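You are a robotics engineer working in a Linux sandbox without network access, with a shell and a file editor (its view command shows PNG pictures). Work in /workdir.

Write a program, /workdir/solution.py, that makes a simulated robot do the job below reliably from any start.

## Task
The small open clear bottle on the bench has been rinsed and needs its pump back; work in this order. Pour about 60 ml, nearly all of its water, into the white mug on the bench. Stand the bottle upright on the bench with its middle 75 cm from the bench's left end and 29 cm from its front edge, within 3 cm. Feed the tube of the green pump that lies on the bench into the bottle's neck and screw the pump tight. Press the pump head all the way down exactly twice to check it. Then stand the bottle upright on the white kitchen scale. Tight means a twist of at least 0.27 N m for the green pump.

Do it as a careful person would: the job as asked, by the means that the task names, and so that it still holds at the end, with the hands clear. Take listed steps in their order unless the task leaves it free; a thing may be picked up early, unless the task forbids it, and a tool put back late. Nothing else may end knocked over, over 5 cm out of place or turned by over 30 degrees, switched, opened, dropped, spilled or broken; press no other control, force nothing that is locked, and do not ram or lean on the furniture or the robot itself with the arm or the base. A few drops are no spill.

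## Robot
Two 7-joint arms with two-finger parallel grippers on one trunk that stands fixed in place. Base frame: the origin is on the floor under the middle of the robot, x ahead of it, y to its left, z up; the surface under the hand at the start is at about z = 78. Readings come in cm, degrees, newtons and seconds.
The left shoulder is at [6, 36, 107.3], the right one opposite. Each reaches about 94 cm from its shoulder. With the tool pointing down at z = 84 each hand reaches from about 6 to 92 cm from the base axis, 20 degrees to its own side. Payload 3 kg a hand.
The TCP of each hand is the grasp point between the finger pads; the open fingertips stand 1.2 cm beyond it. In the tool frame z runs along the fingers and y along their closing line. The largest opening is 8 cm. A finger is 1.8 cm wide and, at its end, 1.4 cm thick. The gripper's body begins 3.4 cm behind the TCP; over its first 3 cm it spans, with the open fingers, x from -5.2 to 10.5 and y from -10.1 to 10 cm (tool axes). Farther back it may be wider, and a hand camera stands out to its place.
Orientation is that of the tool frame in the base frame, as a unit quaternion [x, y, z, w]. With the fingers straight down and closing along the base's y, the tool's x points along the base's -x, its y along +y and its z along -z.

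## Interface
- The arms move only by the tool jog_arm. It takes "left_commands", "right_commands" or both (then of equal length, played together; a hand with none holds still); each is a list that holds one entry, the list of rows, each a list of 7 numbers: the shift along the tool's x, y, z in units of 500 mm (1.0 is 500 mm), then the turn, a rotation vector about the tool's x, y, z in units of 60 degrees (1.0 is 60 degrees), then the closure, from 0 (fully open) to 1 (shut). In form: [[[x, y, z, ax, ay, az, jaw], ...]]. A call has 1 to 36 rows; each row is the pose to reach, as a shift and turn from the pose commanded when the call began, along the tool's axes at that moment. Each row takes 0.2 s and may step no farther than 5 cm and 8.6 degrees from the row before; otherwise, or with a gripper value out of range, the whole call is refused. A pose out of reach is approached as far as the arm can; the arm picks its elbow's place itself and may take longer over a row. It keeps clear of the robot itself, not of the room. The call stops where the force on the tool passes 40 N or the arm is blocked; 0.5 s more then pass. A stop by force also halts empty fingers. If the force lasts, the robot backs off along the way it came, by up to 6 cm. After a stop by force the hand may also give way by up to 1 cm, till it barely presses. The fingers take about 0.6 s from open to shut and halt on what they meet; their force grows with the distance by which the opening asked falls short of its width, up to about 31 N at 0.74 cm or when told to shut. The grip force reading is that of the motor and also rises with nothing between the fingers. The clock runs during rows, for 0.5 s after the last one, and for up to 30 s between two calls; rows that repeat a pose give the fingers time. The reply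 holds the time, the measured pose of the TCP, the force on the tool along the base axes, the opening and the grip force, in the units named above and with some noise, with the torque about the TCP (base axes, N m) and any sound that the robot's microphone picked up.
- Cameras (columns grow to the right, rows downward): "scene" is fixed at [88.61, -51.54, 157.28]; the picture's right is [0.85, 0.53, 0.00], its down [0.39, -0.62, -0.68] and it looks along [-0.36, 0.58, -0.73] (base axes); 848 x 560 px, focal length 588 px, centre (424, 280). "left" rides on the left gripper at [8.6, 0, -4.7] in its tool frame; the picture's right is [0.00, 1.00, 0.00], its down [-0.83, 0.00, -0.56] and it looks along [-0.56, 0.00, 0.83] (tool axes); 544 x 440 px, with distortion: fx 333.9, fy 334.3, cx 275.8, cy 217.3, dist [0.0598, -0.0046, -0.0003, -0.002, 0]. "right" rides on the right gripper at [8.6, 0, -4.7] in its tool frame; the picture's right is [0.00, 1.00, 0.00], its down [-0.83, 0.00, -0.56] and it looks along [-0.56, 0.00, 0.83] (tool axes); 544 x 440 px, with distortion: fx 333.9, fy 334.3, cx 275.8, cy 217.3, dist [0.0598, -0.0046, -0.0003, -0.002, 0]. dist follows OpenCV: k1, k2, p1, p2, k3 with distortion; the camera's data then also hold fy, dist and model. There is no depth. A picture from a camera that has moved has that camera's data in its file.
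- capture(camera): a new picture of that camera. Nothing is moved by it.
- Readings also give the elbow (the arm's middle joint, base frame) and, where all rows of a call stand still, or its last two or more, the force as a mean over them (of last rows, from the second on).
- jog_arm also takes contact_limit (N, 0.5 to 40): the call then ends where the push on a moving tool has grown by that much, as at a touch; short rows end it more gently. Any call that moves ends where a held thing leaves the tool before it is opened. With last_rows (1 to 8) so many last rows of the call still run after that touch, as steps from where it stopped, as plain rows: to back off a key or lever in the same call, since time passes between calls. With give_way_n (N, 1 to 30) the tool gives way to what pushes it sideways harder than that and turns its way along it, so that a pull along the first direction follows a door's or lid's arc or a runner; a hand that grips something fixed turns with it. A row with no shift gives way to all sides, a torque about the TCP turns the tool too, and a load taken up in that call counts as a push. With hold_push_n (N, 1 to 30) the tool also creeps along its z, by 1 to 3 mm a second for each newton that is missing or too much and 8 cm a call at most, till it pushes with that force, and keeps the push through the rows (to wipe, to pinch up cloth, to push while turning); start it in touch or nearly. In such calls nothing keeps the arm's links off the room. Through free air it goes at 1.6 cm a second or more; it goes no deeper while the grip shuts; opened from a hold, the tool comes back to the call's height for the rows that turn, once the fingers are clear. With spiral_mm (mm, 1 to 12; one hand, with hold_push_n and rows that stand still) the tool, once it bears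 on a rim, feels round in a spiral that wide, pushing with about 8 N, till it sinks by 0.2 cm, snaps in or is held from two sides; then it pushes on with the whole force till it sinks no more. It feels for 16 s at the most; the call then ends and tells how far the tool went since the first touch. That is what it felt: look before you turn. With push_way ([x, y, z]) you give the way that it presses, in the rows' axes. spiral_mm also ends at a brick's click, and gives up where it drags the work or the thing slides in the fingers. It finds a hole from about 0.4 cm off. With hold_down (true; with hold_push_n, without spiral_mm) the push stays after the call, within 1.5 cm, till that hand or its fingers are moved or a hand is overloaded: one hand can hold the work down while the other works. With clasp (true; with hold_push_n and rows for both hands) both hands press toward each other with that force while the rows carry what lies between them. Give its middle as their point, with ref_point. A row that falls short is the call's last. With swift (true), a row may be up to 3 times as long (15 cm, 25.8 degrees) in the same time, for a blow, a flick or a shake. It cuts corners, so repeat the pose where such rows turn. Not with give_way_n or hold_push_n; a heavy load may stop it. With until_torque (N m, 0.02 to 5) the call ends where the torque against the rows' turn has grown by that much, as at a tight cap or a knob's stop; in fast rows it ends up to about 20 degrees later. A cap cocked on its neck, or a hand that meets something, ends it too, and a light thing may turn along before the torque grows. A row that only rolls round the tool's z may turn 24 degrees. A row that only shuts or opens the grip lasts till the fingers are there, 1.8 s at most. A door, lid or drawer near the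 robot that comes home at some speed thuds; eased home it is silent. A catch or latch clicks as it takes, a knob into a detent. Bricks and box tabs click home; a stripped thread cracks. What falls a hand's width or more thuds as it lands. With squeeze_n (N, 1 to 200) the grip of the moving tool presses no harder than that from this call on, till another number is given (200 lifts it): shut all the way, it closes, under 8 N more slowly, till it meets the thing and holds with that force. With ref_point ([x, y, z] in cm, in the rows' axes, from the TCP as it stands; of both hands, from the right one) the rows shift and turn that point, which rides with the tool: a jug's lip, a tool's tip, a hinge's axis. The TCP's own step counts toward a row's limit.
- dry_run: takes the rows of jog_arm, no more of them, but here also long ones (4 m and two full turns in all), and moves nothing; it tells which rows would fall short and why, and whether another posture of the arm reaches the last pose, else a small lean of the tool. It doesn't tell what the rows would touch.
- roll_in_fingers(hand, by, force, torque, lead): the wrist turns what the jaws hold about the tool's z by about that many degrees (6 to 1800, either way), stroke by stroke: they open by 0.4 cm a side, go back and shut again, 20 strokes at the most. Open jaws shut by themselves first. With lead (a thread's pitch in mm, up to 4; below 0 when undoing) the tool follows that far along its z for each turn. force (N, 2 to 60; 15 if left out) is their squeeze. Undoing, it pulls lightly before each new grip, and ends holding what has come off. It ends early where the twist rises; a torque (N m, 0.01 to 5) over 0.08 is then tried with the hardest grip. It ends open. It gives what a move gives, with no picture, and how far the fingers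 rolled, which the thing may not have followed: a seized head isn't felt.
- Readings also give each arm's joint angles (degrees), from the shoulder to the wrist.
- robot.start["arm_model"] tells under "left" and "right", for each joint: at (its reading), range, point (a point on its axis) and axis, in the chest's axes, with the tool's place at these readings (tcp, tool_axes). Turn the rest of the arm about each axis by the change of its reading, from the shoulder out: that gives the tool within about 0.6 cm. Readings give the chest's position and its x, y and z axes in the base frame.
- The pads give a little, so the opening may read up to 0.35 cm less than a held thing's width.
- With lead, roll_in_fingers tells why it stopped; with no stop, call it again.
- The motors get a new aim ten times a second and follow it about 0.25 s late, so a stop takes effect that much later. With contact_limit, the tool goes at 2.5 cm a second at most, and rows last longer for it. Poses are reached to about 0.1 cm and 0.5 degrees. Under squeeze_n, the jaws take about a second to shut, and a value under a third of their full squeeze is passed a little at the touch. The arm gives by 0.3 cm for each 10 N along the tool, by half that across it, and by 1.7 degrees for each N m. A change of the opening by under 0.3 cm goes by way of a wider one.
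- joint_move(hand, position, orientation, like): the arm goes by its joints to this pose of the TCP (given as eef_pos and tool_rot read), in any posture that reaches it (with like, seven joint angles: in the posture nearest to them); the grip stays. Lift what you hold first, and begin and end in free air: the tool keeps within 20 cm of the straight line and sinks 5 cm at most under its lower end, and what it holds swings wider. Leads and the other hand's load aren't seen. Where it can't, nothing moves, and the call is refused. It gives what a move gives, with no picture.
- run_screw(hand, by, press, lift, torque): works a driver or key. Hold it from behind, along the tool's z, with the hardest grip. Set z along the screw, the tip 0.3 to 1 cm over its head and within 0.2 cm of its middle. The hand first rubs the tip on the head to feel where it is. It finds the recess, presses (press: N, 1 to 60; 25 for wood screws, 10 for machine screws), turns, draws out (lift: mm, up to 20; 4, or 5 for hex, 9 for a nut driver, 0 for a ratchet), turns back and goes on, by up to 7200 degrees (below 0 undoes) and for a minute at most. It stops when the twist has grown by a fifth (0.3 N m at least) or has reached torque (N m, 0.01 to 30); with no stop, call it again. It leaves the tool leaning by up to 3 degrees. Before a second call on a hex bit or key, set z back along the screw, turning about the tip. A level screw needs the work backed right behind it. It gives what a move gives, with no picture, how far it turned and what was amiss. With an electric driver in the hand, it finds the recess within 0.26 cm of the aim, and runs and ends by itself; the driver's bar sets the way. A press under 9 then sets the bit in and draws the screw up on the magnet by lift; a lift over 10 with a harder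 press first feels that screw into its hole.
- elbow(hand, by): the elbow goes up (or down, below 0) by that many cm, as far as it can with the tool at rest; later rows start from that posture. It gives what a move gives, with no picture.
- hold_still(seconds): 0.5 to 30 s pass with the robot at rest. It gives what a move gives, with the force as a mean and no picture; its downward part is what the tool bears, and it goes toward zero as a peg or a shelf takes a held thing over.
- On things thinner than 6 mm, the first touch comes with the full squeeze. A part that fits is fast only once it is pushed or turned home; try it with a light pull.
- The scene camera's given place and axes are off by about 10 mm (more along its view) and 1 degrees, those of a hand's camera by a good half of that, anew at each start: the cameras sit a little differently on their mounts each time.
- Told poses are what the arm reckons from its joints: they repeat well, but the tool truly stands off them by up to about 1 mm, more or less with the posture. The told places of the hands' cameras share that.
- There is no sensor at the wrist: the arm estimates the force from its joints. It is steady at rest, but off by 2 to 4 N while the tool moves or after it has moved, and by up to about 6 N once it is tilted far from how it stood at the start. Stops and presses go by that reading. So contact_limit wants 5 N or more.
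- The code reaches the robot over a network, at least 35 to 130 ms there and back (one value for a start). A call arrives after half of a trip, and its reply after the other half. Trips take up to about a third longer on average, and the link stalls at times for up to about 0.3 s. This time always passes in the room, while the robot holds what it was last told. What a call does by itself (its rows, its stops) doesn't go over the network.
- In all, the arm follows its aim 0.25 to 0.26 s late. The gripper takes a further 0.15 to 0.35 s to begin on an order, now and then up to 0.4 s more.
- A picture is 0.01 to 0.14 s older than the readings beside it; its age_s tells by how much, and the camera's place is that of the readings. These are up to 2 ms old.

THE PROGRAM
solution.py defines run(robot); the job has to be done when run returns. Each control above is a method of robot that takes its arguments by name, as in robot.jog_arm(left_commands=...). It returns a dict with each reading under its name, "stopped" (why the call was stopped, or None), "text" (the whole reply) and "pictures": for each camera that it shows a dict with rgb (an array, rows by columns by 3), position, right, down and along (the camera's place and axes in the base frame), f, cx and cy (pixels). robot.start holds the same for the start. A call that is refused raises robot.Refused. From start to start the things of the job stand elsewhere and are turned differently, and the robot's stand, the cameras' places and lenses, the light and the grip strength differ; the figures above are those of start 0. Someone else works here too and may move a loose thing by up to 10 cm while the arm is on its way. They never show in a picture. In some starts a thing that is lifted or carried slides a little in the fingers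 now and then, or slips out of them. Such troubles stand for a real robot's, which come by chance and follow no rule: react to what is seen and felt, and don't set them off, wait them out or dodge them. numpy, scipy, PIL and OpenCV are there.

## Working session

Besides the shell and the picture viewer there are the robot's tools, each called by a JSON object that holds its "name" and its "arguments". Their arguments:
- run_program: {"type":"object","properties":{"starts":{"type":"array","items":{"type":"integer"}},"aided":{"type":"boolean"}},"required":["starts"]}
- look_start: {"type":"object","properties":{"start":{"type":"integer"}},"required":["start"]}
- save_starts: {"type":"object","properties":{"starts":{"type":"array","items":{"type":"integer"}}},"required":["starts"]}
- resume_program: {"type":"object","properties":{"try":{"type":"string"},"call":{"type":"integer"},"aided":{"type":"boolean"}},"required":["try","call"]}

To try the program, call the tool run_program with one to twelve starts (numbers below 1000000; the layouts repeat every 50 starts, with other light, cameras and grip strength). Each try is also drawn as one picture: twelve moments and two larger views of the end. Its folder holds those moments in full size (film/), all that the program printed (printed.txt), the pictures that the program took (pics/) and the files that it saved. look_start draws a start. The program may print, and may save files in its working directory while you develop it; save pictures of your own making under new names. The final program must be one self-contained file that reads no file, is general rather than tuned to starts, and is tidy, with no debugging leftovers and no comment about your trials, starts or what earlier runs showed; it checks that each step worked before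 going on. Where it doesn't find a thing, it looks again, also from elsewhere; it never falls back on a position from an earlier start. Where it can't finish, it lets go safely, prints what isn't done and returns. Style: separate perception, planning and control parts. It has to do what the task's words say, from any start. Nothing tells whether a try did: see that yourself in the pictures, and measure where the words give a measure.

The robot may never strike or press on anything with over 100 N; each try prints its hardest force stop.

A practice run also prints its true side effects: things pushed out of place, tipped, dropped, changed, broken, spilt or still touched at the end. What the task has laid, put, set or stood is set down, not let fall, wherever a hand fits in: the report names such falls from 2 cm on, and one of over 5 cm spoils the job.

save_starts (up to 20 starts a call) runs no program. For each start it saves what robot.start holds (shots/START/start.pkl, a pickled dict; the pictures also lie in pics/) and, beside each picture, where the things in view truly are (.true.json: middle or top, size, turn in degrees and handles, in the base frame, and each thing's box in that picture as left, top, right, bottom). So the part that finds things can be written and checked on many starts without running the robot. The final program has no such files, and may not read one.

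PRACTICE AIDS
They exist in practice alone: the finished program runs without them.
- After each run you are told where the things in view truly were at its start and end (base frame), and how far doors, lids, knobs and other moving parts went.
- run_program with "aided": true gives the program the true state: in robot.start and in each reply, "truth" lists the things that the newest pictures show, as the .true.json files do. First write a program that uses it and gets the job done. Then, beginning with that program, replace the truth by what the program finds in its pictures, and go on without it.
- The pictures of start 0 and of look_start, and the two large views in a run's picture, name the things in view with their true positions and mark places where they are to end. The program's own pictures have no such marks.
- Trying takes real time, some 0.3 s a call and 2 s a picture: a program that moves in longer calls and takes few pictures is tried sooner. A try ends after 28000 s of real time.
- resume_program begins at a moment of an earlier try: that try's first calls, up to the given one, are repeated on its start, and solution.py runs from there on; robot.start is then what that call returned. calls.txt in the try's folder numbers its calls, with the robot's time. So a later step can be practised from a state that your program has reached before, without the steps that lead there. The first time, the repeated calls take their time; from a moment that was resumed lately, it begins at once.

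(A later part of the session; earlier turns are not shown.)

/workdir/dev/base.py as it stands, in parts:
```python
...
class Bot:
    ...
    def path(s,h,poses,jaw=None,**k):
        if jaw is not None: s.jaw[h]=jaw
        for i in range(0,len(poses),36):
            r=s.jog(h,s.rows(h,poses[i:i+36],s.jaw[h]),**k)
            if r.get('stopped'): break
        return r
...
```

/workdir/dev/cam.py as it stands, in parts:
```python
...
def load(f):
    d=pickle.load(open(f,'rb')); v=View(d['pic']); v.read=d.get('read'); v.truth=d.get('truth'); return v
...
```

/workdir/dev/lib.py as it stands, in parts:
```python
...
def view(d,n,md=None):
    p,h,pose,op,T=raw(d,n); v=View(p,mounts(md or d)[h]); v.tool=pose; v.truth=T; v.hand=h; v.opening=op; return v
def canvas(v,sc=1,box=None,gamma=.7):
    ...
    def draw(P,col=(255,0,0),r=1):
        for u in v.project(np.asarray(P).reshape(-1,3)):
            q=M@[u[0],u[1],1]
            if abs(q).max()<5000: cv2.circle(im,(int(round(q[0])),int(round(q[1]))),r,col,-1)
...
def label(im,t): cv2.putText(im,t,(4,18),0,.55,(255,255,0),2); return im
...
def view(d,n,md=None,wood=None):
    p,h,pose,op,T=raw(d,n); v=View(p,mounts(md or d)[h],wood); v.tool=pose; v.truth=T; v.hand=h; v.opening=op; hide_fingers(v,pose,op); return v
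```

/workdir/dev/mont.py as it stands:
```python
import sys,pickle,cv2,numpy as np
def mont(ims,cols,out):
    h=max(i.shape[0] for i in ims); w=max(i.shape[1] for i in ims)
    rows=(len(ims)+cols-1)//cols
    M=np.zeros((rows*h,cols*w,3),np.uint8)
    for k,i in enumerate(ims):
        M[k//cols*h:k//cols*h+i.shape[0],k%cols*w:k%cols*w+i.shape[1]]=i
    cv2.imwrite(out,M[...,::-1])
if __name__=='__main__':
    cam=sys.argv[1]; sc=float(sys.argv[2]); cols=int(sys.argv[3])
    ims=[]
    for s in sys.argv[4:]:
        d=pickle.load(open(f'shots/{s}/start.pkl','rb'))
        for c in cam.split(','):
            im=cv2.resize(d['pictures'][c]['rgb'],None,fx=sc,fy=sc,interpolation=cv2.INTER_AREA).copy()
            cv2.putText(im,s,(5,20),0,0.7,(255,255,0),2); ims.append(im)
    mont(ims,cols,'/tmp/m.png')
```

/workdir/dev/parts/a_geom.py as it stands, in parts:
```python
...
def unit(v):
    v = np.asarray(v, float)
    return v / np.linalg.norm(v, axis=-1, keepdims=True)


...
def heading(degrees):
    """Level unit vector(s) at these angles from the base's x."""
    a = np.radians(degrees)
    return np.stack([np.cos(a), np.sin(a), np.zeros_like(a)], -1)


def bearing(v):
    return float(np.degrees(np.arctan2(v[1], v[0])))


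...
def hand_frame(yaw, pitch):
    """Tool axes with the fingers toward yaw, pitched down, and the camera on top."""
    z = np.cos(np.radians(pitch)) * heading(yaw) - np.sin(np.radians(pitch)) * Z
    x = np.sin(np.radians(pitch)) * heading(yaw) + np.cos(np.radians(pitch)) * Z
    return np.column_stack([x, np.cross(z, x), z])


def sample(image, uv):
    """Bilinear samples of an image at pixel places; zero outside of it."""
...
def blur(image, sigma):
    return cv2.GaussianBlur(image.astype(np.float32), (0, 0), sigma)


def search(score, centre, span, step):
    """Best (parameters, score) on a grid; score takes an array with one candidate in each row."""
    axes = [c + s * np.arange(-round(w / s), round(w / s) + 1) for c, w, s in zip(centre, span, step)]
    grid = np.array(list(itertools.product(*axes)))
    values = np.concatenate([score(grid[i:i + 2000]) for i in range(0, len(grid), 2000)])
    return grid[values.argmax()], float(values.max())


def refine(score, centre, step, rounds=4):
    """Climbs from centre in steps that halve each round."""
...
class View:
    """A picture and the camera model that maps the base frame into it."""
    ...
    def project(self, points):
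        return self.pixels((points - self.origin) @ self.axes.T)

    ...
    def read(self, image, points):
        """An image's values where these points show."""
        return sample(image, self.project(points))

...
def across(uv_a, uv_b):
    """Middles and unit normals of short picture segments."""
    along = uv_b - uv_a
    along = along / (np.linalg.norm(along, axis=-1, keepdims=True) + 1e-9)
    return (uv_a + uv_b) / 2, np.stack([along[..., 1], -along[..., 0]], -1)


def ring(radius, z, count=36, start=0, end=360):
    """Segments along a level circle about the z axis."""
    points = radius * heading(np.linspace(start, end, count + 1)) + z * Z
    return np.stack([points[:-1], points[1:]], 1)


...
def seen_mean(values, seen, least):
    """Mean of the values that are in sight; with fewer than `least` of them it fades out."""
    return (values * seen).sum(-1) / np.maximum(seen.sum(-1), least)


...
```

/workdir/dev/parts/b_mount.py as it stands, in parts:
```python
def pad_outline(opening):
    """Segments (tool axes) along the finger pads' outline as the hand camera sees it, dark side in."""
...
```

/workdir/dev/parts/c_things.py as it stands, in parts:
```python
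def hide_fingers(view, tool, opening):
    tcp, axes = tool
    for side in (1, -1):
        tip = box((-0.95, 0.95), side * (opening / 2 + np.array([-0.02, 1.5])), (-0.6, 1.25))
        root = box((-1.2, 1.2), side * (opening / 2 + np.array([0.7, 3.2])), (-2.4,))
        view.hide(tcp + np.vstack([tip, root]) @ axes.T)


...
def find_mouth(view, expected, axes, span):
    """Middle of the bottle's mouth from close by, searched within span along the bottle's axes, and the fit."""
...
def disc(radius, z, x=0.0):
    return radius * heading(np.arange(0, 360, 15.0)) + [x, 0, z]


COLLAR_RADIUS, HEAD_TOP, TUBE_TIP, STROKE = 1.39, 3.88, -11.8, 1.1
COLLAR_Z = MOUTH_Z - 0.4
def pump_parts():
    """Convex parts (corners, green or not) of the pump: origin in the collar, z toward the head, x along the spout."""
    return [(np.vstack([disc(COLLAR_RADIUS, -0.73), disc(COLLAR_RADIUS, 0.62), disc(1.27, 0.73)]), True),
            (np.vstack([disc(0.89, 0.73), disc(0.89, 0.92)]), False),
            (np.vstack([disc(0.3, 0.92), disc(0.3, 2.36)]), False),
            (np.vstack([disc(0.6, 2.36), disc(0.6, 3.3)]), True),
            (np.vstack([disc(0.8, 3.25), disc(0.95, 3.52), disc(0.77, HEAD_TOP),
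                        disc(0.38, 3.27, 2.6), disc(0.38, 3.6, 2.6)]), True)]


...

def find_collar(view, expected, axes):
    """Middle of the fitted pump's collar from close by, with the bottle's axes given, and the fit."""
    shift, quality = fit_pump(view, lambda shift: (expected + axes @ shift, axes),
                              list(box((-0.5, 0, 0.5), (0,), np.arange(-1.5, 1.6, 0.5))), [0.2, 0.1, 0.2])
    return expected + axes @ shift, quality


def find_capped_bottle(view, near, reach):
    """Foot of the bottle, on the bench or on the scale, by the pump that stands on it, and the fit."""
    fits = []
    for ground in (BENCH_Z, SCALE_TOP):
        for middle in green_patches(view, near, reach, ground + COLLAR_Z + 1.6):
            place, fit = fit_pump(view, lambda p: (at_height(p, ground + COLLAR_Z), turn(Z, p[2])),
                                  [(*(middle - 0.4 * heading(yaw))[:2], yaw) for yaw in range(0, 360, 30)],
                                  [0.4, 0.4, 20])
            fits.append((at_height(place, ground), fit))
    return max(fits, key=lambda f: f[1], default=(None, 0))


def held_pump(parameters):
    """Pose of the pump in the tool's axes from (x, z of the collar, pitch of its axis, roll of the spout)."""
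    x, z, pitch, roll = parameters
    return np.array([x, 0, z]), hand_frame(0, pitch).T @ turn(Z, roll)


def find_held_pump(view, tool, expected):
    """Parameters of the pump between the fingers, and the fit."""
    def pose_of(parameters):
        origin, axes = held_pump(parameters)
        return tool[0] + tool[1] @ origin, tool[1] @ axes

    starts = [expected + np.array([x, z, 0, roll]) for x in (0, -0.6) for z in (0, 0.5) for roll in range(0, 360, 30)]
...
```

```bash
cd /workdir; cat >> dev/lib.py <<'E'
def looks(d): return pickle.load(open(f'{d}/looks.pk','rb'))
def lview(d,L,mount=None):
    if not isinstance(L,dict): L=[x for x in looks(d) if x['n']==L][0]
    h=L['hand']; p=dict(L['pic'],rgb=cv2.imread(f"{d}/pics/{L['n']:03d}_{h}.png")[...,::-1]); rd=L['read']
    v=View(p,L['mount'] if mount is None else mount,L['wood']); v.L=L; v.truth=L['truth']; v.hand=h; v.opening=rd[h+'_opening']; v.picture=p
    v.poses={k:(np.array(rd[k+'_eef_pos']),Rotation.from_quat(rd[k+'_tool_rot']).as_matrix()) for k in ('left','right')}
    v.tool=v.poses[h]; hide_fingers(v,v.tool,v.opening); return v
E
ls runs/010_start50/pics | head -20 | tr '\n' ' '; grep "contact_limit.*STOP" runs/010_start50/log.txt | grep feed_tube | cut -c1-150; grep -A1 "LOOK feed_tube/follow_mouth" runs/010_start50/log.txt | grep -o "B\[[^]]*\]\|find_mouth.*" | paste - - | sort | uniq -c | head -30
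```

```text
000_left.json 000_left.png 000_right.json 000_right.png 000_scene.json 000_scene.png 004_left.json 004_left.png 008_left.json 008_left.png 014_right.json 014_right.png 019_right.json 019_right.png 022_right.json 022_right.png 027_right.json 027_right.png 031_right.json 031_right.png 101 t133.8 feed_tube R 14 {'contact_limit': 6} [60.5  -4.94 91.67] y126 p15 q [ 8 45  4 88 61 95 43] F [-2.8, 0.2, 0.5] op 2.77 32.8  STOP stopped in 
121 t154.3 feed_tube R 14 {'contact_limit': 6} [60.55 -4.85 91.68] y126 p14 q [ 7 46  6 88 60 94 43] F [-1.5, 2.0, -0.5] op 2.77 33.9  STOP stopped in
141 t175.0 feed_tube R 13 {'contact_limit': 6} [60.46 -4.8  91.68] y126 p15 q [ 6 45  7 89 59 93 43] F [-3.2, 0.6, 0.3] op 2.77 32.8  STOP stopped in 
161 t195.7 feed_tube R 14 {'contact_limit': 6} [60.46 -4.74 91.67] y126 p15 q [ 6 46  8 89 59 93 43] F [-1.5, 1.1, -0.4] op 2.77 32.0  STOP stopped in
217 t276.8 feed_tube R 17 {'contact_limit': 6} [ 60.45  -4.55 102.53] y125 p14 q [ 5 35  9 90 61 97 51] F [-1.0, 1.8, -2.5] op 2.77 32.9  STOP stopped
237 t296.1 feed_tube R 14 {'contact_limit': 6} [60.49 -4.64 91.73] y125 p14 q [ 5 46  9 89 59 93 44] F [-2.9, 1.6, -1.3] op 2.77 32.7  STOP stopped in
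257 t316.4 feed_tube R 14 {'contact_limit': 6} [60.32 -4.59 91.72] y125 p14 q [ 4 46 10 89 58 92 44] F [-3.2, 0.9, 0.5] op 2.77 33.2  STOP stopped in 
277 t336.9 feed_tube R 14 {'contact_limit': 6} [60.39 -4.5  91.72] y125 p14 q [ 4 46 11 89 58 92 44] F [-4.0, -0.3, -0.9] op 2.77 33.0  STOP stopped i
341 t426.4 feed_tube R 14 {'contact_limit': 6} [60.48 -4.59 91.71] y125 p14 q [ 3 46 12 89 57 91 44] F [-3.0, -0.2, -1.3] op 2.77 32.9  STOP stopped i
361 t447.1 feed_tube R 14 {'contact_limit': 6} [60.39 -4.59 91.72] y125 p14 q [ 2 46 13 89 56 91 44] F [-3.3, -0.7, -2.2] op 2.77 33.2  STOP stopped i
381 t467.7 feed_tube R 14 {'contact_limit': 6} [60.35 -4.47 91.73] y125 p14 q [ 2 46 14 89 56 90 44] F [-2.3, -0.4, -1.7] op 2.77 32.9  STOP stopped i
401 t488.2 feed_tube R 14 {'contact_limit': 6} [60.38 -4.46 91.75] y126 p14 q [ 1 46 15 89 56 90 45] F [-2.9, 0.7, -1.1] op 2.77 33.3  STOP stopped in
465 t578.1 feed_tube R 14 {'contact_limit': 6} [60.34 -4.5  91.67] y125 p14 q [ 0 46 15 90 55 90 45] F [-1.9, 0.6, -0.6] op 2.77 33.1  STOP stopped in
485 t598.6 feed_tube R 13 {'contact_limit': 6} [60.33 -4.48 91.67] y126 p14 q [ 0 46 16 89 55 90 45] F [-4.0, -0.9, -0.4] op 2.77 33.6  STOP stopped i
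505 t619.6 feed_tube R 14 {'contact_limit': 6} [60.33 -4.42 91.67] y125 p15 q [ 0 46 16 89 54 89 45] F [-3.1, 1.0, -0.9] op 2.77 33.1  STOP stopped in
525 t640.5 feed_tube R 14 {'contact_limit': 6} [60.28 -4.41 91.68] y125 p14 q [-1 46 17 90 55 89 45] F [-3.9, -0.3, -0.3] op 2.77 33.3  STOP stopped i
580 t720.3 feed_tube R 17 {'contact_limit': 6} [ 60.15  -4.27 102.64] y126 p15 q [-4 36 21 92 55 93 53] F [-3.4, -1.1, 0.6] op 2.77 33.4  STOP stopped
592 t728.9 feed_tube R 17 {'contact_limit': 6} [ 60.19  -4.33 102.66] y125 p15 q [-4 36 21 92 56 92 53] F [-3.6, 0.6, -0.5] op 2.77 33.4  STOP stopped
612 t748.3 feed_tube R 14 {'contact_limit': 6} [60.24 -4.34 91.83] y125 p15 q [-2 46 19 90 53 88 46] F [-3.2, -1.2, -0.1] op 2.77 33.4  STOP stopped i
624 t758.2 feed_tube R 17 {'contact_limit': 6} [ 60.15  -4.26 102.66] y126 p14 q [-4 36 21 92 55 93 53] F [-3.5, -0.1, -1.2] op 2.77 33.2  STOP stoppe
      1 B[60.3 -4.4 84.4]	find_mouth [60.14 -4.22 90.64] 0.52 (0.3s)
      1 B[60.3 -4.5 84.4]	find_mouth [60.17 -4.26 90.62] 0.54 (0.3s)
      2 B[60.3 -4.5 84.4]	find_mouth [60.17 -4.29 90.64] 0.54 (0.3s)
      2 B[60.3 -4.5 84.4]	find_mouth [60.17 -4.29 90.65] 0.44 (0.3s)
      1 B[60.3 -4.5 84.4]	find_mouth [60.2  -4.31 90.65] 0.54 (0.3s)
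      1 B[60.3 -4.6 84.4]	find_mouth [60.2  -4.36 90.65] 0.54 (0.3s)
      1 B[60.4 -4.6 84.4]	find_mouth [60.26 -4.41 90.64] 0.43 (0.3s)
      1 B[60.4 -4.6 84.4]	find_mouth [60.26 -4.41 90.64] 0.44 (0.3s)
      1 B[60.4 -4.6 84.4]	find_mouth [60.27 -4.39 90.64] 0.52 (0.3s)
      1 B[60.4 -4.6 84.4]	find_mouth [60.28 -4.38 90.64] 0.49 (0.3s)
      1 B[60.5 -4.7 84.4]	find_mouth [60.31 -4.46 90.64] 0.53 (0.3s)
      1 B[60.5 -4.7 84.4]	find_mouth [60.33 -4.44 90.66] 0.52 (0.3s)
      1 B[60.5 -4.7 84.4]	find_mouth [60.38 -4.47 90.66] 0.41 (0.3s)
      1 B[60.5 -4.7 84.4]	find_mouth [60.38 -4.48 90.66] 0.41 (0.3s)
      1 B[60.5 -4.8 84.4]	find_mouth [60.39 -4.52 90.63] 0.52 (0.3s)
      1 B[60.5 -4.9 84.4]	find_mouth [60.35 -4.65 90.66] 0.55 (0.3s)
      1 B[60.5 -4.9 84.4]	find_mouth [60.38 -4.73 90.63] 0.55 (0.3s)
      1 B[60.6 -4.8 84.4]	find_mouth [60.44 -4.61 90.64] 0.51 (0.3s)
      1 B[60.6 -4.8 84.4]	find_mouth [60.44 -4.63 90.66] 0.41 (0.3s)
      1 B[60.6 -4.8 84.4]	find_mouth [60.44 -4.63 90.66] 0.42 (0.3s)
      1 B[60.6 -5.  84.4]	find_mouth [60.44 -4.77 90.63] 0.55 (0.3s)
      2 B[60.6 -5.1 84.4]	find_mouth [60.46 -4.83 90.65] 0.44 (0.3s)
```

```bash
cd /workdir; python - <<'E'
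p='dev/lib.py'; s=open(p).read()
s=s.replace("def looks(d): return pickle.load(open(f'{d}/looks.pk','rb'))","""def looks(d):
    Ls=pickle.load(open(f'{d}/looks.pk','rb')); fs=sorted((f for f in glob.glob(d+'/pics/*.png') if not os.path.basename(f).startswith('000_')),key=lambda f:int(os.path.basename(f).split('_')[0]))
    for L,f in zip(Ls,fs): L['file']=f
    return Ls""").replace('''cv2.imread(f"{d}/pics/{L['n']:03d}_{h}.png")''',"cv2.imread(L['file'])")
open(p,'w').write(s)
E
python - <<'E'
exec(open('/workdir/dev/lib.py').read())
d='runs/010_start50'; Ls=looks(d); ims=[]
print([(L['n'],L['where']) for L in Ls if L['where']=='feed_tube'][:4])
for n in (84,98,100,89):
    v=lview(d,n); im,draw=canvas(v,1.4)
    if n==84:
        m=v.L['found'][-1][2][0]; draw(m+ring(1.15,0)[:,0])
        draw(v.tool[0]+pad_outline(v.opening).reshape(-1,3)@v.tool[1].T,(0,255,255))
    if n==98:
        tcp,ax=v.poses['right']; c=tcp+ax@[0.04,0,0.06]; draw(c+ring(1.39,-.73)[:,0]); print(c,find_collar(v,c,np.eye(3)))
    ims.append(label(im,str(n)))
mont(ims,2,'/tmp/m.png')
E
```

```text
[(98, 'feed_tube'), (118, 'feed_tube'), (138, 'feed_tube'), (158, 'feed_tube')]
[60.5  -4.89 92.07] (array([60.02, -4.03, 92.  ]), np.float64(0.9015817046165466))
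```

View /tmp/m.png

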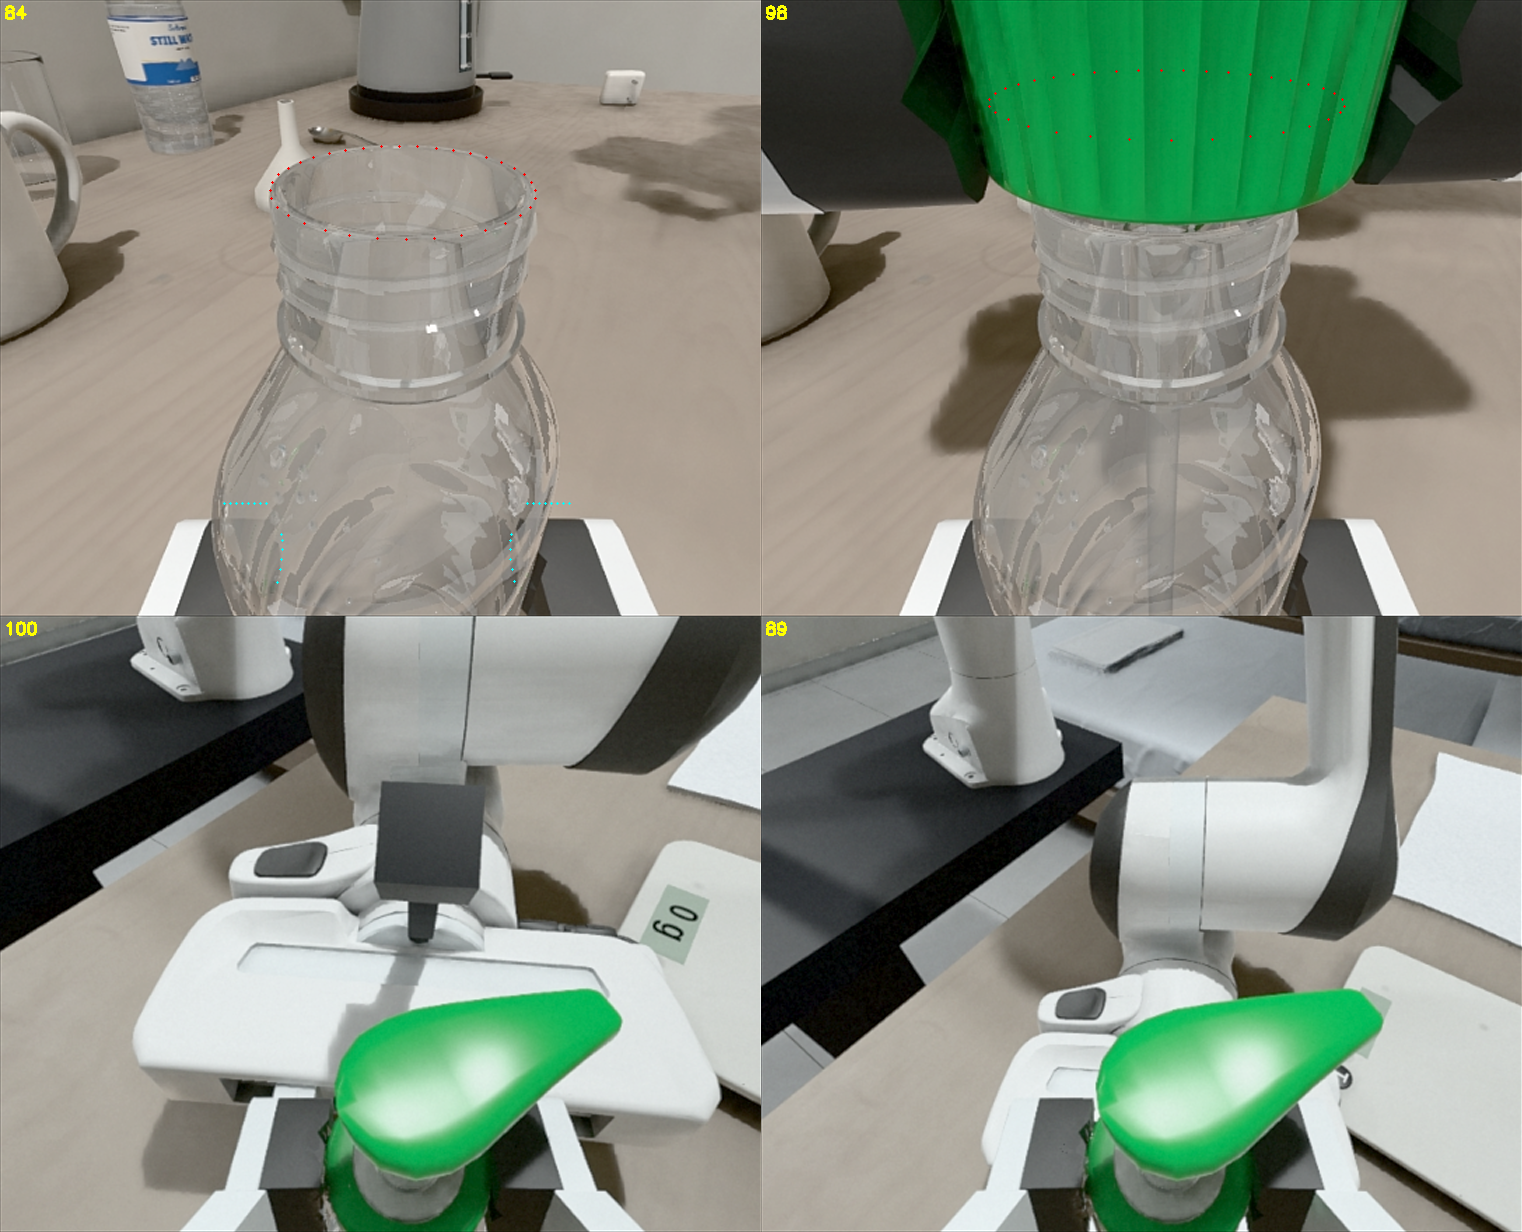

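```bash
cd /workdir; python - <<'E'
p='dev/parts/c_things.py'; s=open(p).read()
a=s.index('def find_collar'); b=s.index('def find_capped_bottle')
s=s[:a]+'''def find_collar(view, expected, axes):
    """Middle of the pump's collar from close by, by its sides and its lower edge, and the fit; axes are the pump's."""
    eye = (view.origin - expected) @ axes
    half = np.degrees(np.arccos(COLLAR_RADIUS / np.hypot(*eye[:2])))
    first, last = bearing(eye) - half, bearing(eye) + half
    heights = np.linspace(-0.62, 0.5, 15)[:, None] * Z
    line = np.vstack([COLLAR_RADIUS * heading(first) + heights[::-1],
                      (COLLAR_RADIUS - 0.02) * heading(np.linspace(first, last, 21)) + COLLAR_FOOT * Z,
                      COLLAR_RADIUS * heading(last) + heights])
    shape = np.stack([line[:-1], line[1:]], 1)
    green = np.maximum(view.rgb[..., 1] - np.maximum(view.rgb[..., 0], view.rgb[..., 2]), 0)
    green = np.minimum(green / max(np.percentile(green, 97), 30), 1)

    def fit(width):
        image = blur(green, 0.6 * width)

        def score(shifts):
            uv = view.project(expected + (shifts[:, None, None] + shape) @ axes.T)
            middle, normal = across(uv[:, :, 0], uv[:, :, 1])
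            inner, outer = middle + width * normal, middle - width * normal
            return seen_mean(np.tanh(2 * (sample(image, inner) - sample(image, outer))),
                             sample(view.free, inner) * sample(view.free, outer), 30)
        return score

    shift, _ = search(fit(7), [0, 0, 0], [0.9, 0.9, 1.2], [0.1, 0.1, 0.1])
    shift, _ = refine(fit(3), shift, [0.06, 0.06, 0.06], 2)
    shift, quality = refine(fit(1.8), shift, [0.03, 0.03, 0.03], 3)
    return expected + axes @ shift, quality


'''+s[b:]
s=s.replace("COLLAR_RADIUS, HEAD_TOP, TUBE_TIP, STROKE = 1.39, 3.88, -11.8, 1.1","COLLAR_RADIUS, COLLAR_FOOT, HEAD_TOP, TUBE_TIP, STROKE = 1.39, -0.73, 3.88, -11.8, 1.1")
s=s.replace("disc(COLLAR_RADIUS, -0.73)","disc(COLLAR_RADIUS, COLLAR_FOOT)")
open(p,'w').write(s)
E
python - <<'E'
exec(open('/workdir/dev/lib.py').read())
ims=[]
def show(v,c,n):
    im,draw=canvas(v,1.2); draw(c+ring(1.37,-.73,60)[:,0]); draw(c+ring(1.39,.62,60)[:,0]); ims.append(label(im,n))
for d,n in (('006','e0'),('006','e2'),('006','e3')):
    v=view(f'runs/{d}_start0',n,md='runs/005_start0',wood=(0.3,4.7)); tcp,ax=v.tool; up=ax@hand_frame(0,0).T
    m,f=find_mouth(v,tcp+ax@[6.5,0,.3],up,[.9,.5,1.2]); print(n,m,f,ax.T@(m-tcp))
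for d,n in (('006','e4'),('008','m0'),('008','m2'),('008','m5'),('008','m8'),('008','n0'),('008','n1'),('006','k3')):
    v=view(f'runs/{d}_start0',n,md='runs/005_start0',wood=(0.3,4.7))
    tcp,ax=v.tool; up=ax@hand_frame(0,0).T
    t=time.time(); c,f=find_collar(v,tcp+ax@[6.3,0,.3],up); print(n,c,'%.2f'%f,ax.T@(c-tcp),v.truth['green pump']['centre'],v.truth['green pump']['foot_top_z'],time.time()-t)
    if n in('e4','m2','k3'): show(v,c,n)
d='runs/010_start50'; Ls=looks(d)
for i,L in enumerate(Ls):
    if L['where']=='feed_tube':
        m=[x for x in Ls[:i] if x['hand']=='left'][-1]['found'][-1][2][0]
        v=lview(d,L); c,f=find_collar(v,m+1.4*Z,hand_frame(-60,0)@hand_frame(0,0).T); T=v.truth
        print(L['n'],c-m,'%.2f'%f,'true',np.array(T['green pump']['centre'])-T['clear bottle']['centre'],'right tcp',v.poses['right'][0]-m)
        if len(ims)<6: show(v,c,str(L['n']))
mont(ims,3,'/tmp/m.png')
E
```

```text
e0 [61.23 -4.93 90.78] 0.4015236195181709 [6.6  0.01 0.4 ]
e2 [61.23 -4.92 90.77] 0.350146778772275 [6.6  0.02 0.41]
e3 [61.22 -4.91 90.77] 0.4724891508968006 [6.6  0.02 0.4 ]
e4 [61.13 -4.85 90.78] 0.67 [6.61 0.12 0.3 ] [61.1, -4.8, 85.6] [79.2, 92.1] 0.16073346138000488
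m0 [61.31 -4.99 90.39] 0.81 [6.26 0.05 0.52] [61.3, -5.0, 85.1] [78.7, 91.6] 0.17300701141357422
m2 [61.3  -5.03 90.38] 0.87 [6.24 0.06 0.52] [61.3, -5.0, 85.1] [78.7, 91.6] 0.16915512084960938
m5 [61.39 -4.96 90.33] 0.88 [6.23 0.03 0.54] [61.3, -5.0, 85.1] [78.7, 91.6] 0.1661510467529297
m8 [61.31 -5.05 90.39] 0.88 [6.24 0.03 0.53] [61.2, -5.0, 85.2] [78.7, 91.6] 0.16627144813537598
n0 [61.35 -4.97 97.35] 0.87 [6.25 0.03 0.53] [61.3, -5.0, 92.1] [85.7, 98.6] 0.1693413257598877
n1 [74.94 17.8  96.21] 0.87 [6.25 0.04 0.54] [74.9, 17.8, 91.0] [84.5, 97.4] 0.16966795921325684
k3 [61.17 -4.82 90.61] 0.40 [6.46 0.04 0.32] [61.2, -4.9, 85.4] [78.9, 91.8] 0.17308259010314941
98 [-0.21  0.28  1.09] 0.67 true [-0.2  0.2  2.3] right tcp [ 0.08 -0.12  1.4 ]
118 [-0.21  0.31  1.13] 0.68 true [-0.1  0.3  2.3] right tcp [ 0.09 -0.12  1.42]
138 [-0.25  0.33  1.02] 0.67 true [-0.2  0.3  2.2] right tcp [ 0.06 -0.11  1.32]
158 [-0.22  0.27  1.12] 0.68 true [-0.2  0.3  2.3] right tcp [ 0.08 -0.16  1.42]
234 [-0.18  0.38  1.06] 0.65 true [-0.1  0.3  2.3] right tcp [ 0.08 -0.01  1.42]
254 [-0.26  0.24  1.08] 0.65 true [-0.2  0.2  2.3] right tcp [-0.05 -0.1   1.42]
274 [-0.22  0.31  1.09] 0.65 true [-0.1  0.4  2.3] right tcp [ 0.03 -0.06  1.44]
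338 [-0.14  0.32  1.08] 0.70 true [-0.1  0.3  2.3] right tcp [ 0.11 -0.08  1.46]
358 [-0.21  0.3   1.02] 0.69 true [-0.1  0.2  2.3] right tcp [ 0.08 -0.07  1.37]
378 [-0.22  0.35  1.02] 0.70 true [-0.2  0.3  2.3] right tcp [ 0.05 -0.07  1.39]
398 [-0.26  0.34  1.1 ] 0.70 true [-0.2  0.3  2.3] right tcp [ 0.02 -0.08  1.47]
462 [-0.21  0.38  1.1 ] 0.67 true [0.  0.3 2.3] right tcp [ 0.09 -0.08  1.38]
482 [-0.18  0.35  1.11] 0.67 true [-0.1  0.2  2.3] right tcp [ 0.12 -0.14  1.41]
502 [-0.18  0.38  1.04] 0.68 true [-0.1  0.3  2.3] right tcp [ 0.15 -0.1   1.35]
522 [-0.25  0.33  1.07] 0.67 true [-0.2  0.2  2.3] right tcp [ 0.09 -0.13  1.39]
609 [-0.23  0.34  1.18] 0.59 true [-0.3  0.1  2.4] right tcp [ 0.05 -0.08  1.66]
```

View /tmp/m.png

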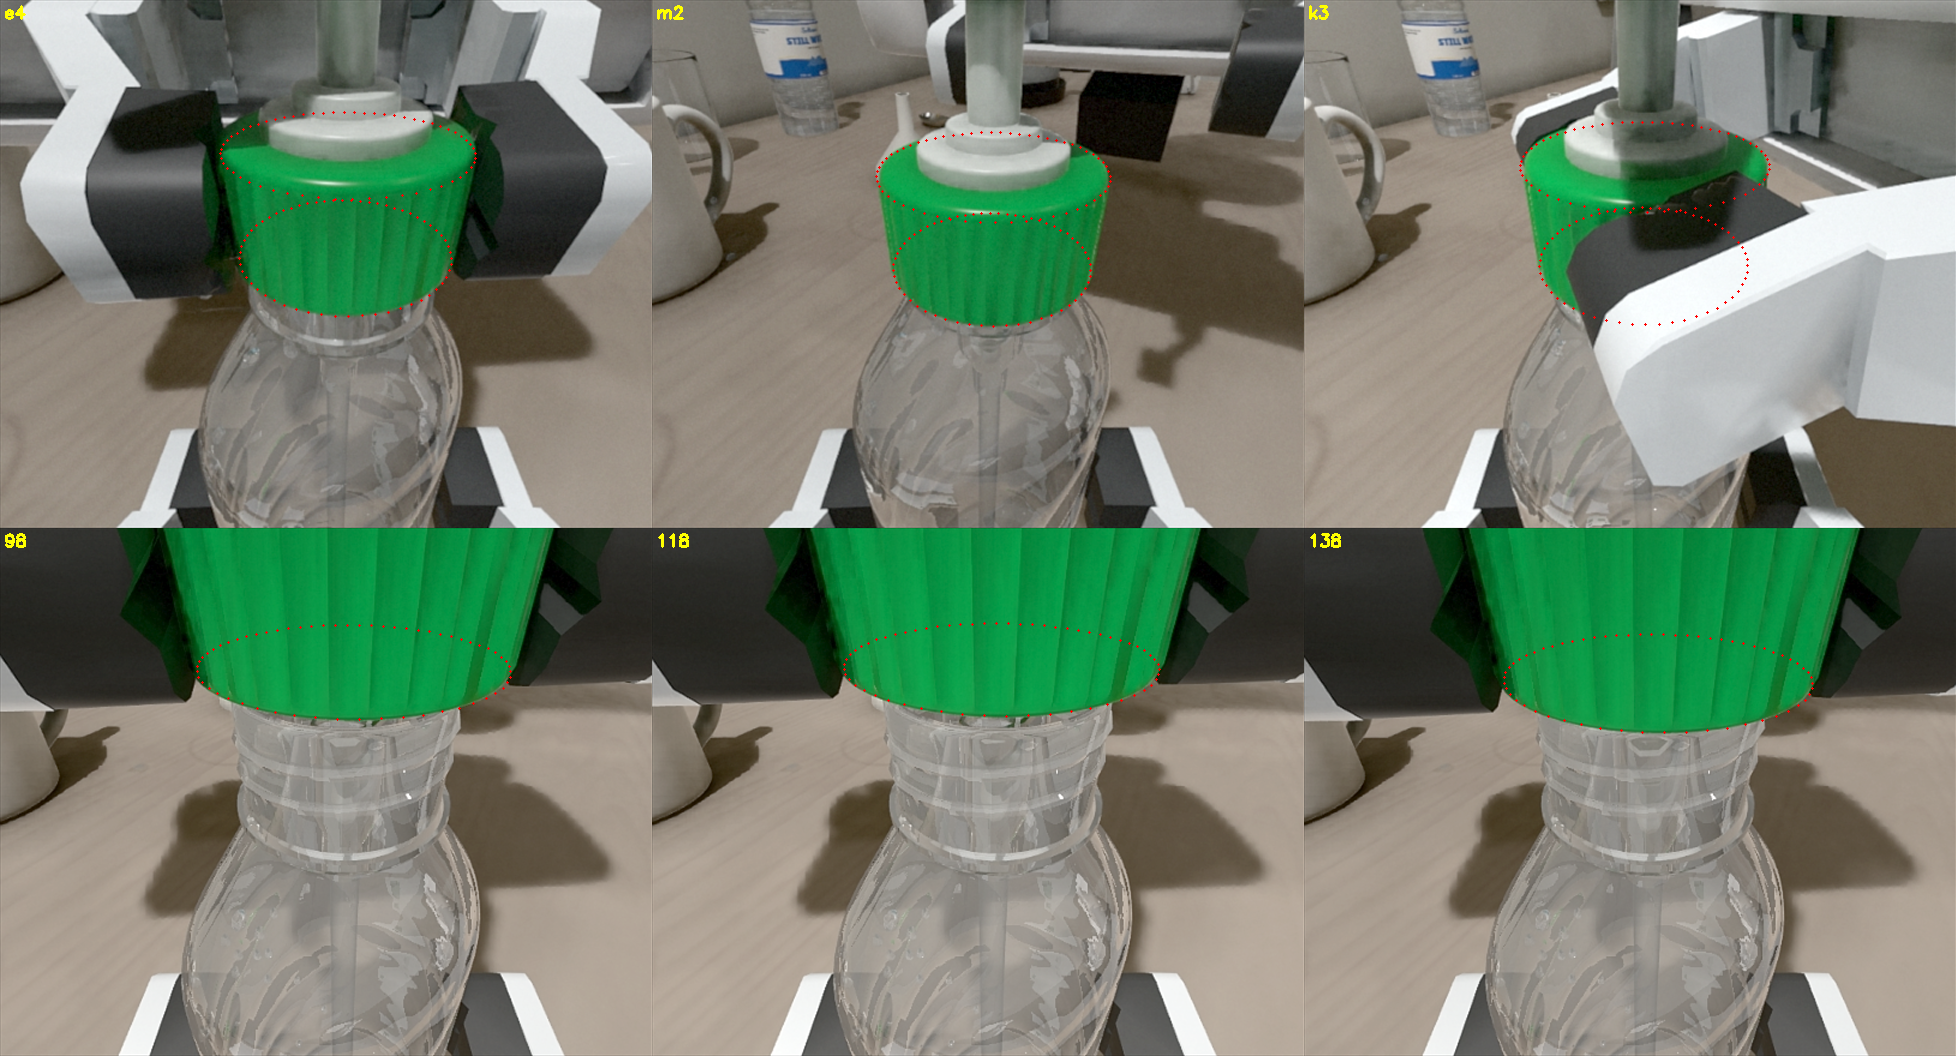

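```bash
cd /workdir; python - <<'E'
exec(open('/workdir/dev/lib.py').read())
d='runs/010_start50'; Ls=looks(d); ims=[]; last=None
for L in Ls:
    if L['where'].endswith('see_pump'):
        T=L['truth']; rd=L['read']; tcp=np.array(rd['right_eef_pos']); ax=Rotation.from_quat(rd['right_tool_rot']).as_matrix()
        c=np.array(T['green pump']['centre']); h=np.array(T['green pump head']['handles'][0]); a=-np.array(T['green pump head']['axis'])
        col=c+5.37*unit(a); t=ax.T@(col-tcp); al=ax.T@a
        f=L['found'][-1][2]
        if 'take_pump' in L['where'] or 102.9<tcp[2]<103.4: print(L['n'],'%.1f'%tcp[2],'fit',f[0],'%.2f'%f[1],'true',t,'pitch %.1f side %.1f'%(np.degrees(np.arctan2(-al[2],al[0])),np.degrees(al[1])),'tip-bottle',(col-11.8*a-T['clear bottle']['centre'])[:2] if tcp[2]>100 else '')
        if L['n'] in (65,86,92,216,213,579): 
            v=lview(d,L); ims.append(label(canvas(v)[0],str(L['n']))); ims.append(cv2.cvtColor((255*np.clip((v.green-.22)/.3,0,1)*v.free).astype(np.uint8),cv2.COLOR_GRAY2RGB))
mont(ims,4,'/tmp/m.png')
E
```

```text
65 83.7 fit [ -0.02   0.2   13.96 295.32] 0.90 true [0.08 0.01 0.16] pitch 14.0 side 0.2 tip-bottle 
92 103.2 fit [  0.07   0.05  14.67 294.97] 0.71 true [0.14 0.02 0.29] pitch 14.0 side -0.0 tip-bottle [-0.14  0.34]
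112 103.2 fit [  0.11   0.06  14.62 294.89] 0.72 true [0.09 0.04 0.32] pitch 13.8 side -0.1 tip-bottle [-0.14  0.34]
132 103.1 fit [  0.09   0.03  14.72 294.9 ] 0.72 true [0.13 0.01 0.26] pitch 13.9 side -0.1 tip-bottle [-0.14  0.24]
152 103.2 fit [  0.09   0.05  14.39 295.28] 0.70 true [ 0.14 -0.02  0.24] pitch 13.8 side -0.0 tip-bottle [-0.14  0.34]
188 83.7 fit [ -0.1    0.13  13.97 295.09] 0.91 true [0.03 0.01 0.15] pitch 14.1 side -0.0 tip-bottle 
216 103.3 fit [  0.05   0.    14.47 295.25] 0.69 true [ 0.05 -0.04  0.22] pitch 14.2 side -0.2 tip-bottle [-0.3  0.4]
228 103.2 fit [  0.06   0.    14.43 295.  ] 0.71 true [ 0.05 -0.02  0.19] pitch 13.7 side 0.1 tip-bottle [-0.3   0.24]
248 103.2 fit [  0.03   0.01  14.13 295.43] 0.69 true [ 0.06 -0.02  0.19] pitch 13.9 side 0.0 tip-bottle [-0.2  0.5]
268 103.2 fit [  0.07   0.    14.   295.12] 0.70 true [0.05 0.02 0.17] pitch 13.8 side -0.1 tip-bottle [-0.14  0.5 ]
304 83.6 fit [ -0.06   0.16  13.82 295.12] 0.91 true [0.09 0.05 0.12] pitch 14.0 side 0.1 tip-bottle 
332 103.2 fit [  0.03   0.06  14.38 294.8 ] 0.72 true [0.08 0.01 0.22] pitch 14.1 side 0.1 tip-bottle [-0.2   0.24]
352 103.2 fit [  0.05   0.02  14.41 295.23] 0.72 true [0.08 0.03 0.25] pitch 14.1 side 0.1 tip-bottle [-0.2   0.34]
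372 103.2 fit [  0.04   0.05  14.48 295.09] 0.72 true [ 0.03 -0.03  0.27] pitch 14.1 side 0.1 tip-bottle [-0.3   0.24]
392 103.2 fit [  0.07   0.06  14.13 294.91] 0.73 true [0.07 0.06 0.3 ] pitch 13.6 side 0.4 tip-bottle [-0.2   0.34]
428 83.7 fit [ -0.01   0.17  13.95 294.94] 0.91 true [0.09 0.07 0.17] pitch 14.0 side -0.5 tip-bottle 
456 103.1 fit [  0.1    0.07  14.5  294.97] 0.72 true [0.12 0.04 0.27] pitch 14.0 side 0.0 tip-bottle [-0.2   0.24]
476 103.2 fit [  0.1    0.08  14.55 294.8 ] 0.73 true [0.09 0.03 0.32] pitch 13.9 side 0.1 tip-bottle [-0.2   0.34]
496 103.2 fit [  0.06   0.05  14.19 295.23] 0.71 true [ 0.08 -0.04  0.23] pitch 13.8 side -0.4 tip-bottle [-0.04  0.3 ]
516 103.2 fit [  0.07   0.08  14.31 294.73] 0.73 true [ 0.06 -0.03  0.26] pitch 13.9 side -0.4 tip-bottle [-0.14  0.4 ]
552 83.6 fit [ -0.14   0.19  15.1  283.72] 0.93 true [0.   0.03 0.17] pitch 14.5 side 1.4 tip-bottle 
591 103.4 fit [ -0.1    0.06  14.63 283.29] 0.68 true [-0.02  0.06  0.29] pitch 14.4 side 1.5 tip-bottle [-0.43  0.17]
603 103.4 fit [ -0.09   0.06  14.7  283.42] 0.69 true [-0.04 -0.03  0.25] pitch 14.5 side 1.4 tip-bottle [-0.36  0.07]
```

View /tmp/m.png

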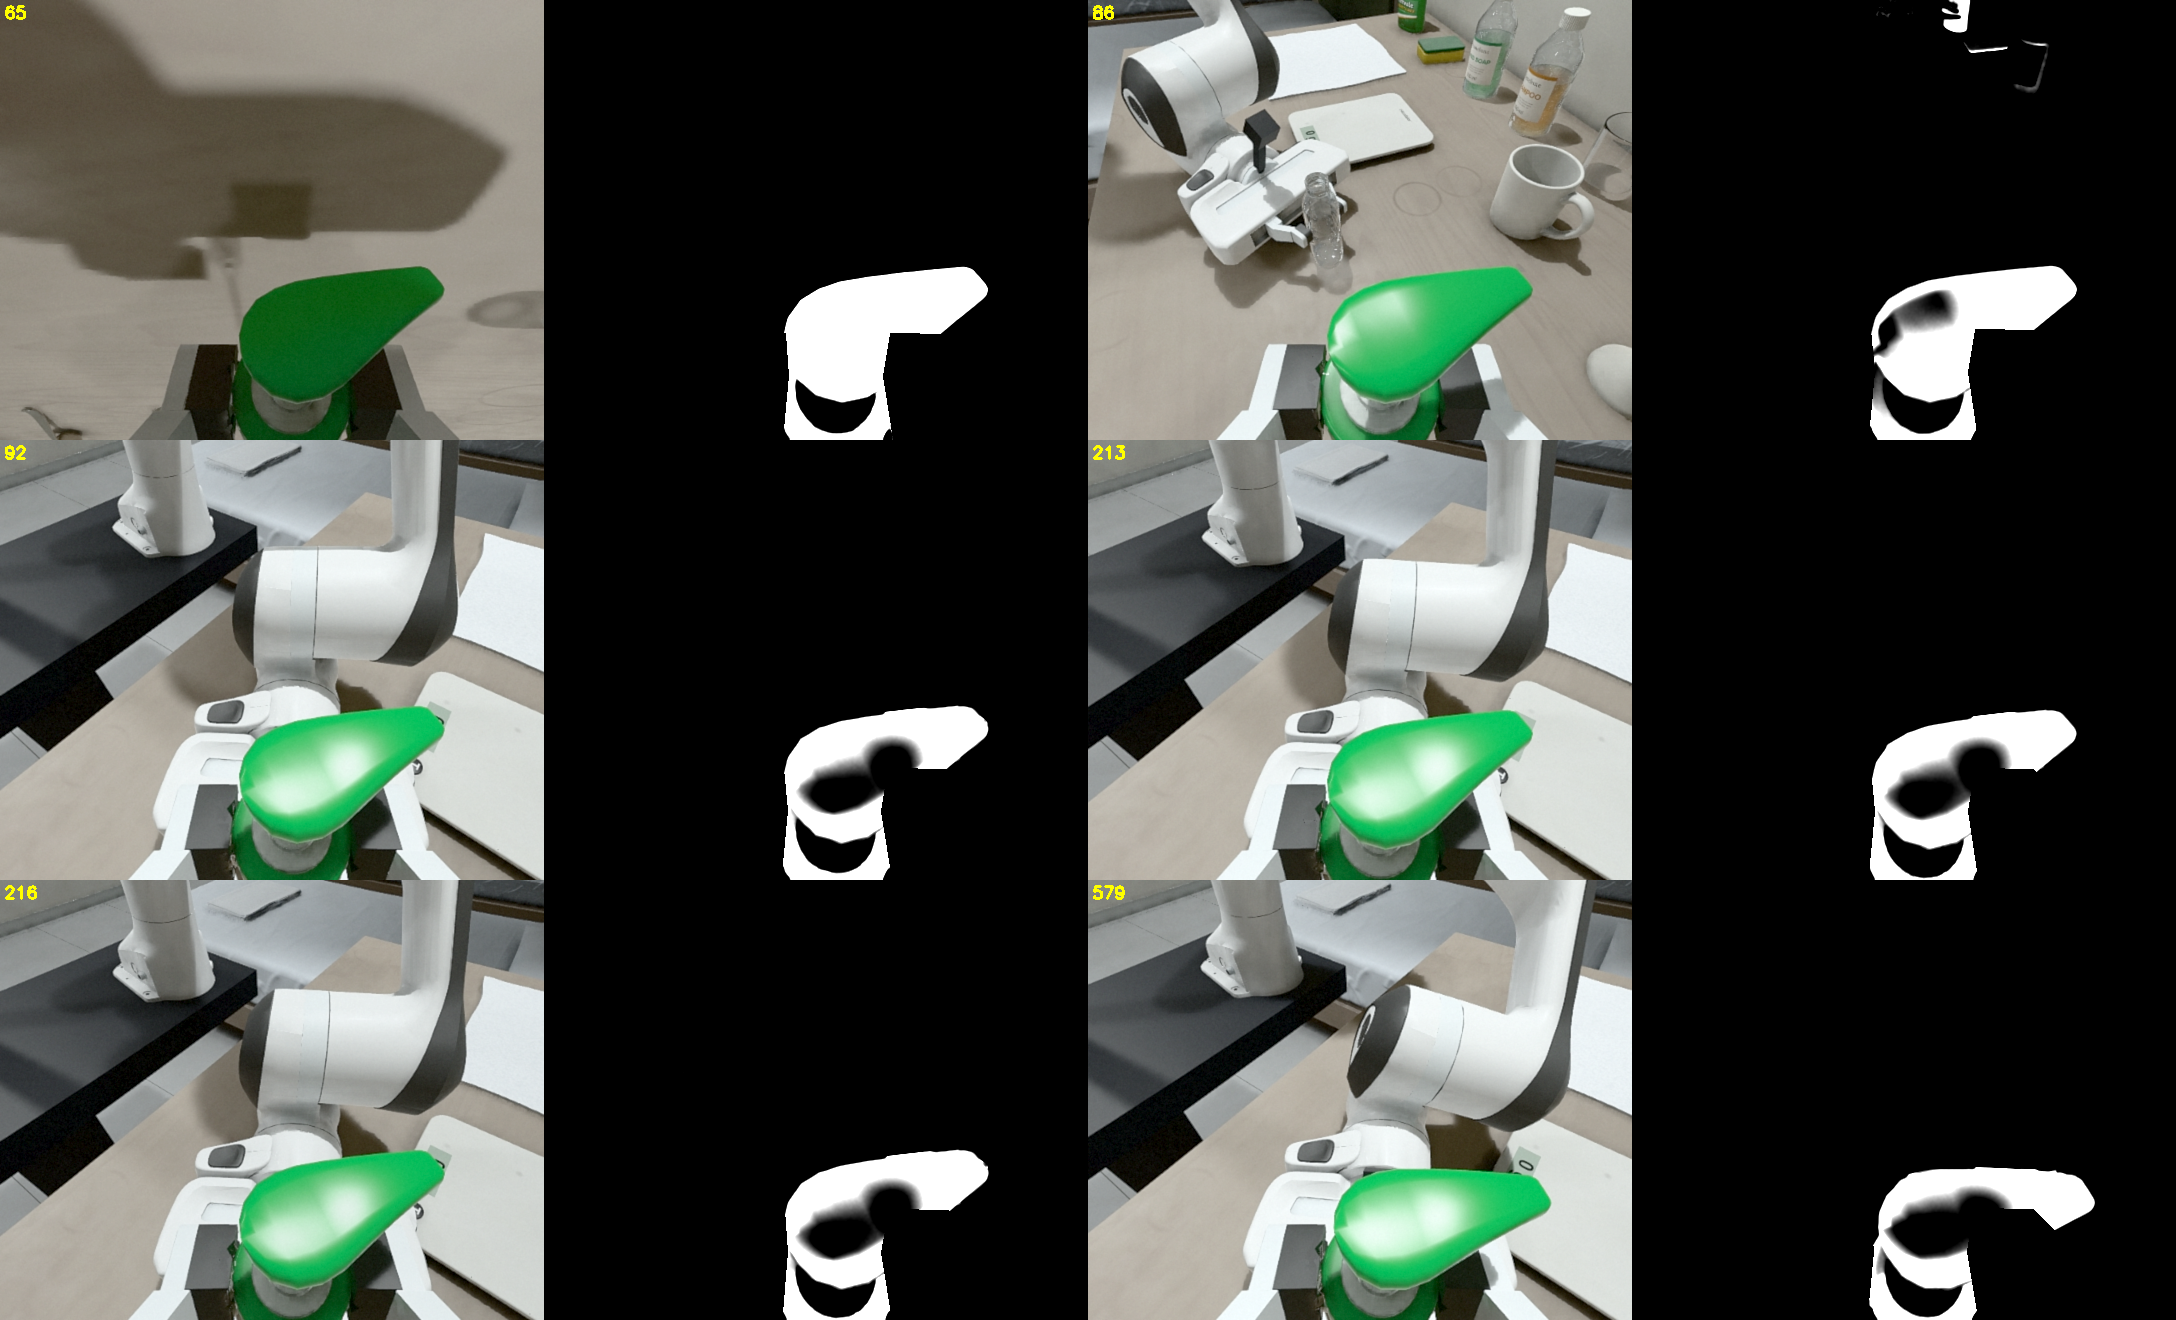

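```bash
cd /workdir; python - <<'E'
exec(open('/workdir/dev/lib.py').read())
a=view('runs/005_start0','d6',wood=(0,0)); ims=[]
for n in ('e0','e1','e2'):
    v=view('runs/006_start0',n,md='runs/005_start0',wood=(0,0))
    ims.append(label(canvas(v,3,(170,0,390,240))[0],n))
for n in ('e0','e1','e2'):
    v=view('runs/006_start0',n,md='runs/005_start0',wood=(0,0))
    D=blur(v.light-a.light,.7)[0:240,170:390]; ims.append(cv2.cvtColor(cv2.resize(np.clip(128+D*400,0,255).astype(np.uint8),None,fx=3,fy=3),cv2.COLOR_GRAY2RGB))
mont(ims,3,'/tmp/m.png')
E
```

```text
(no output)
```

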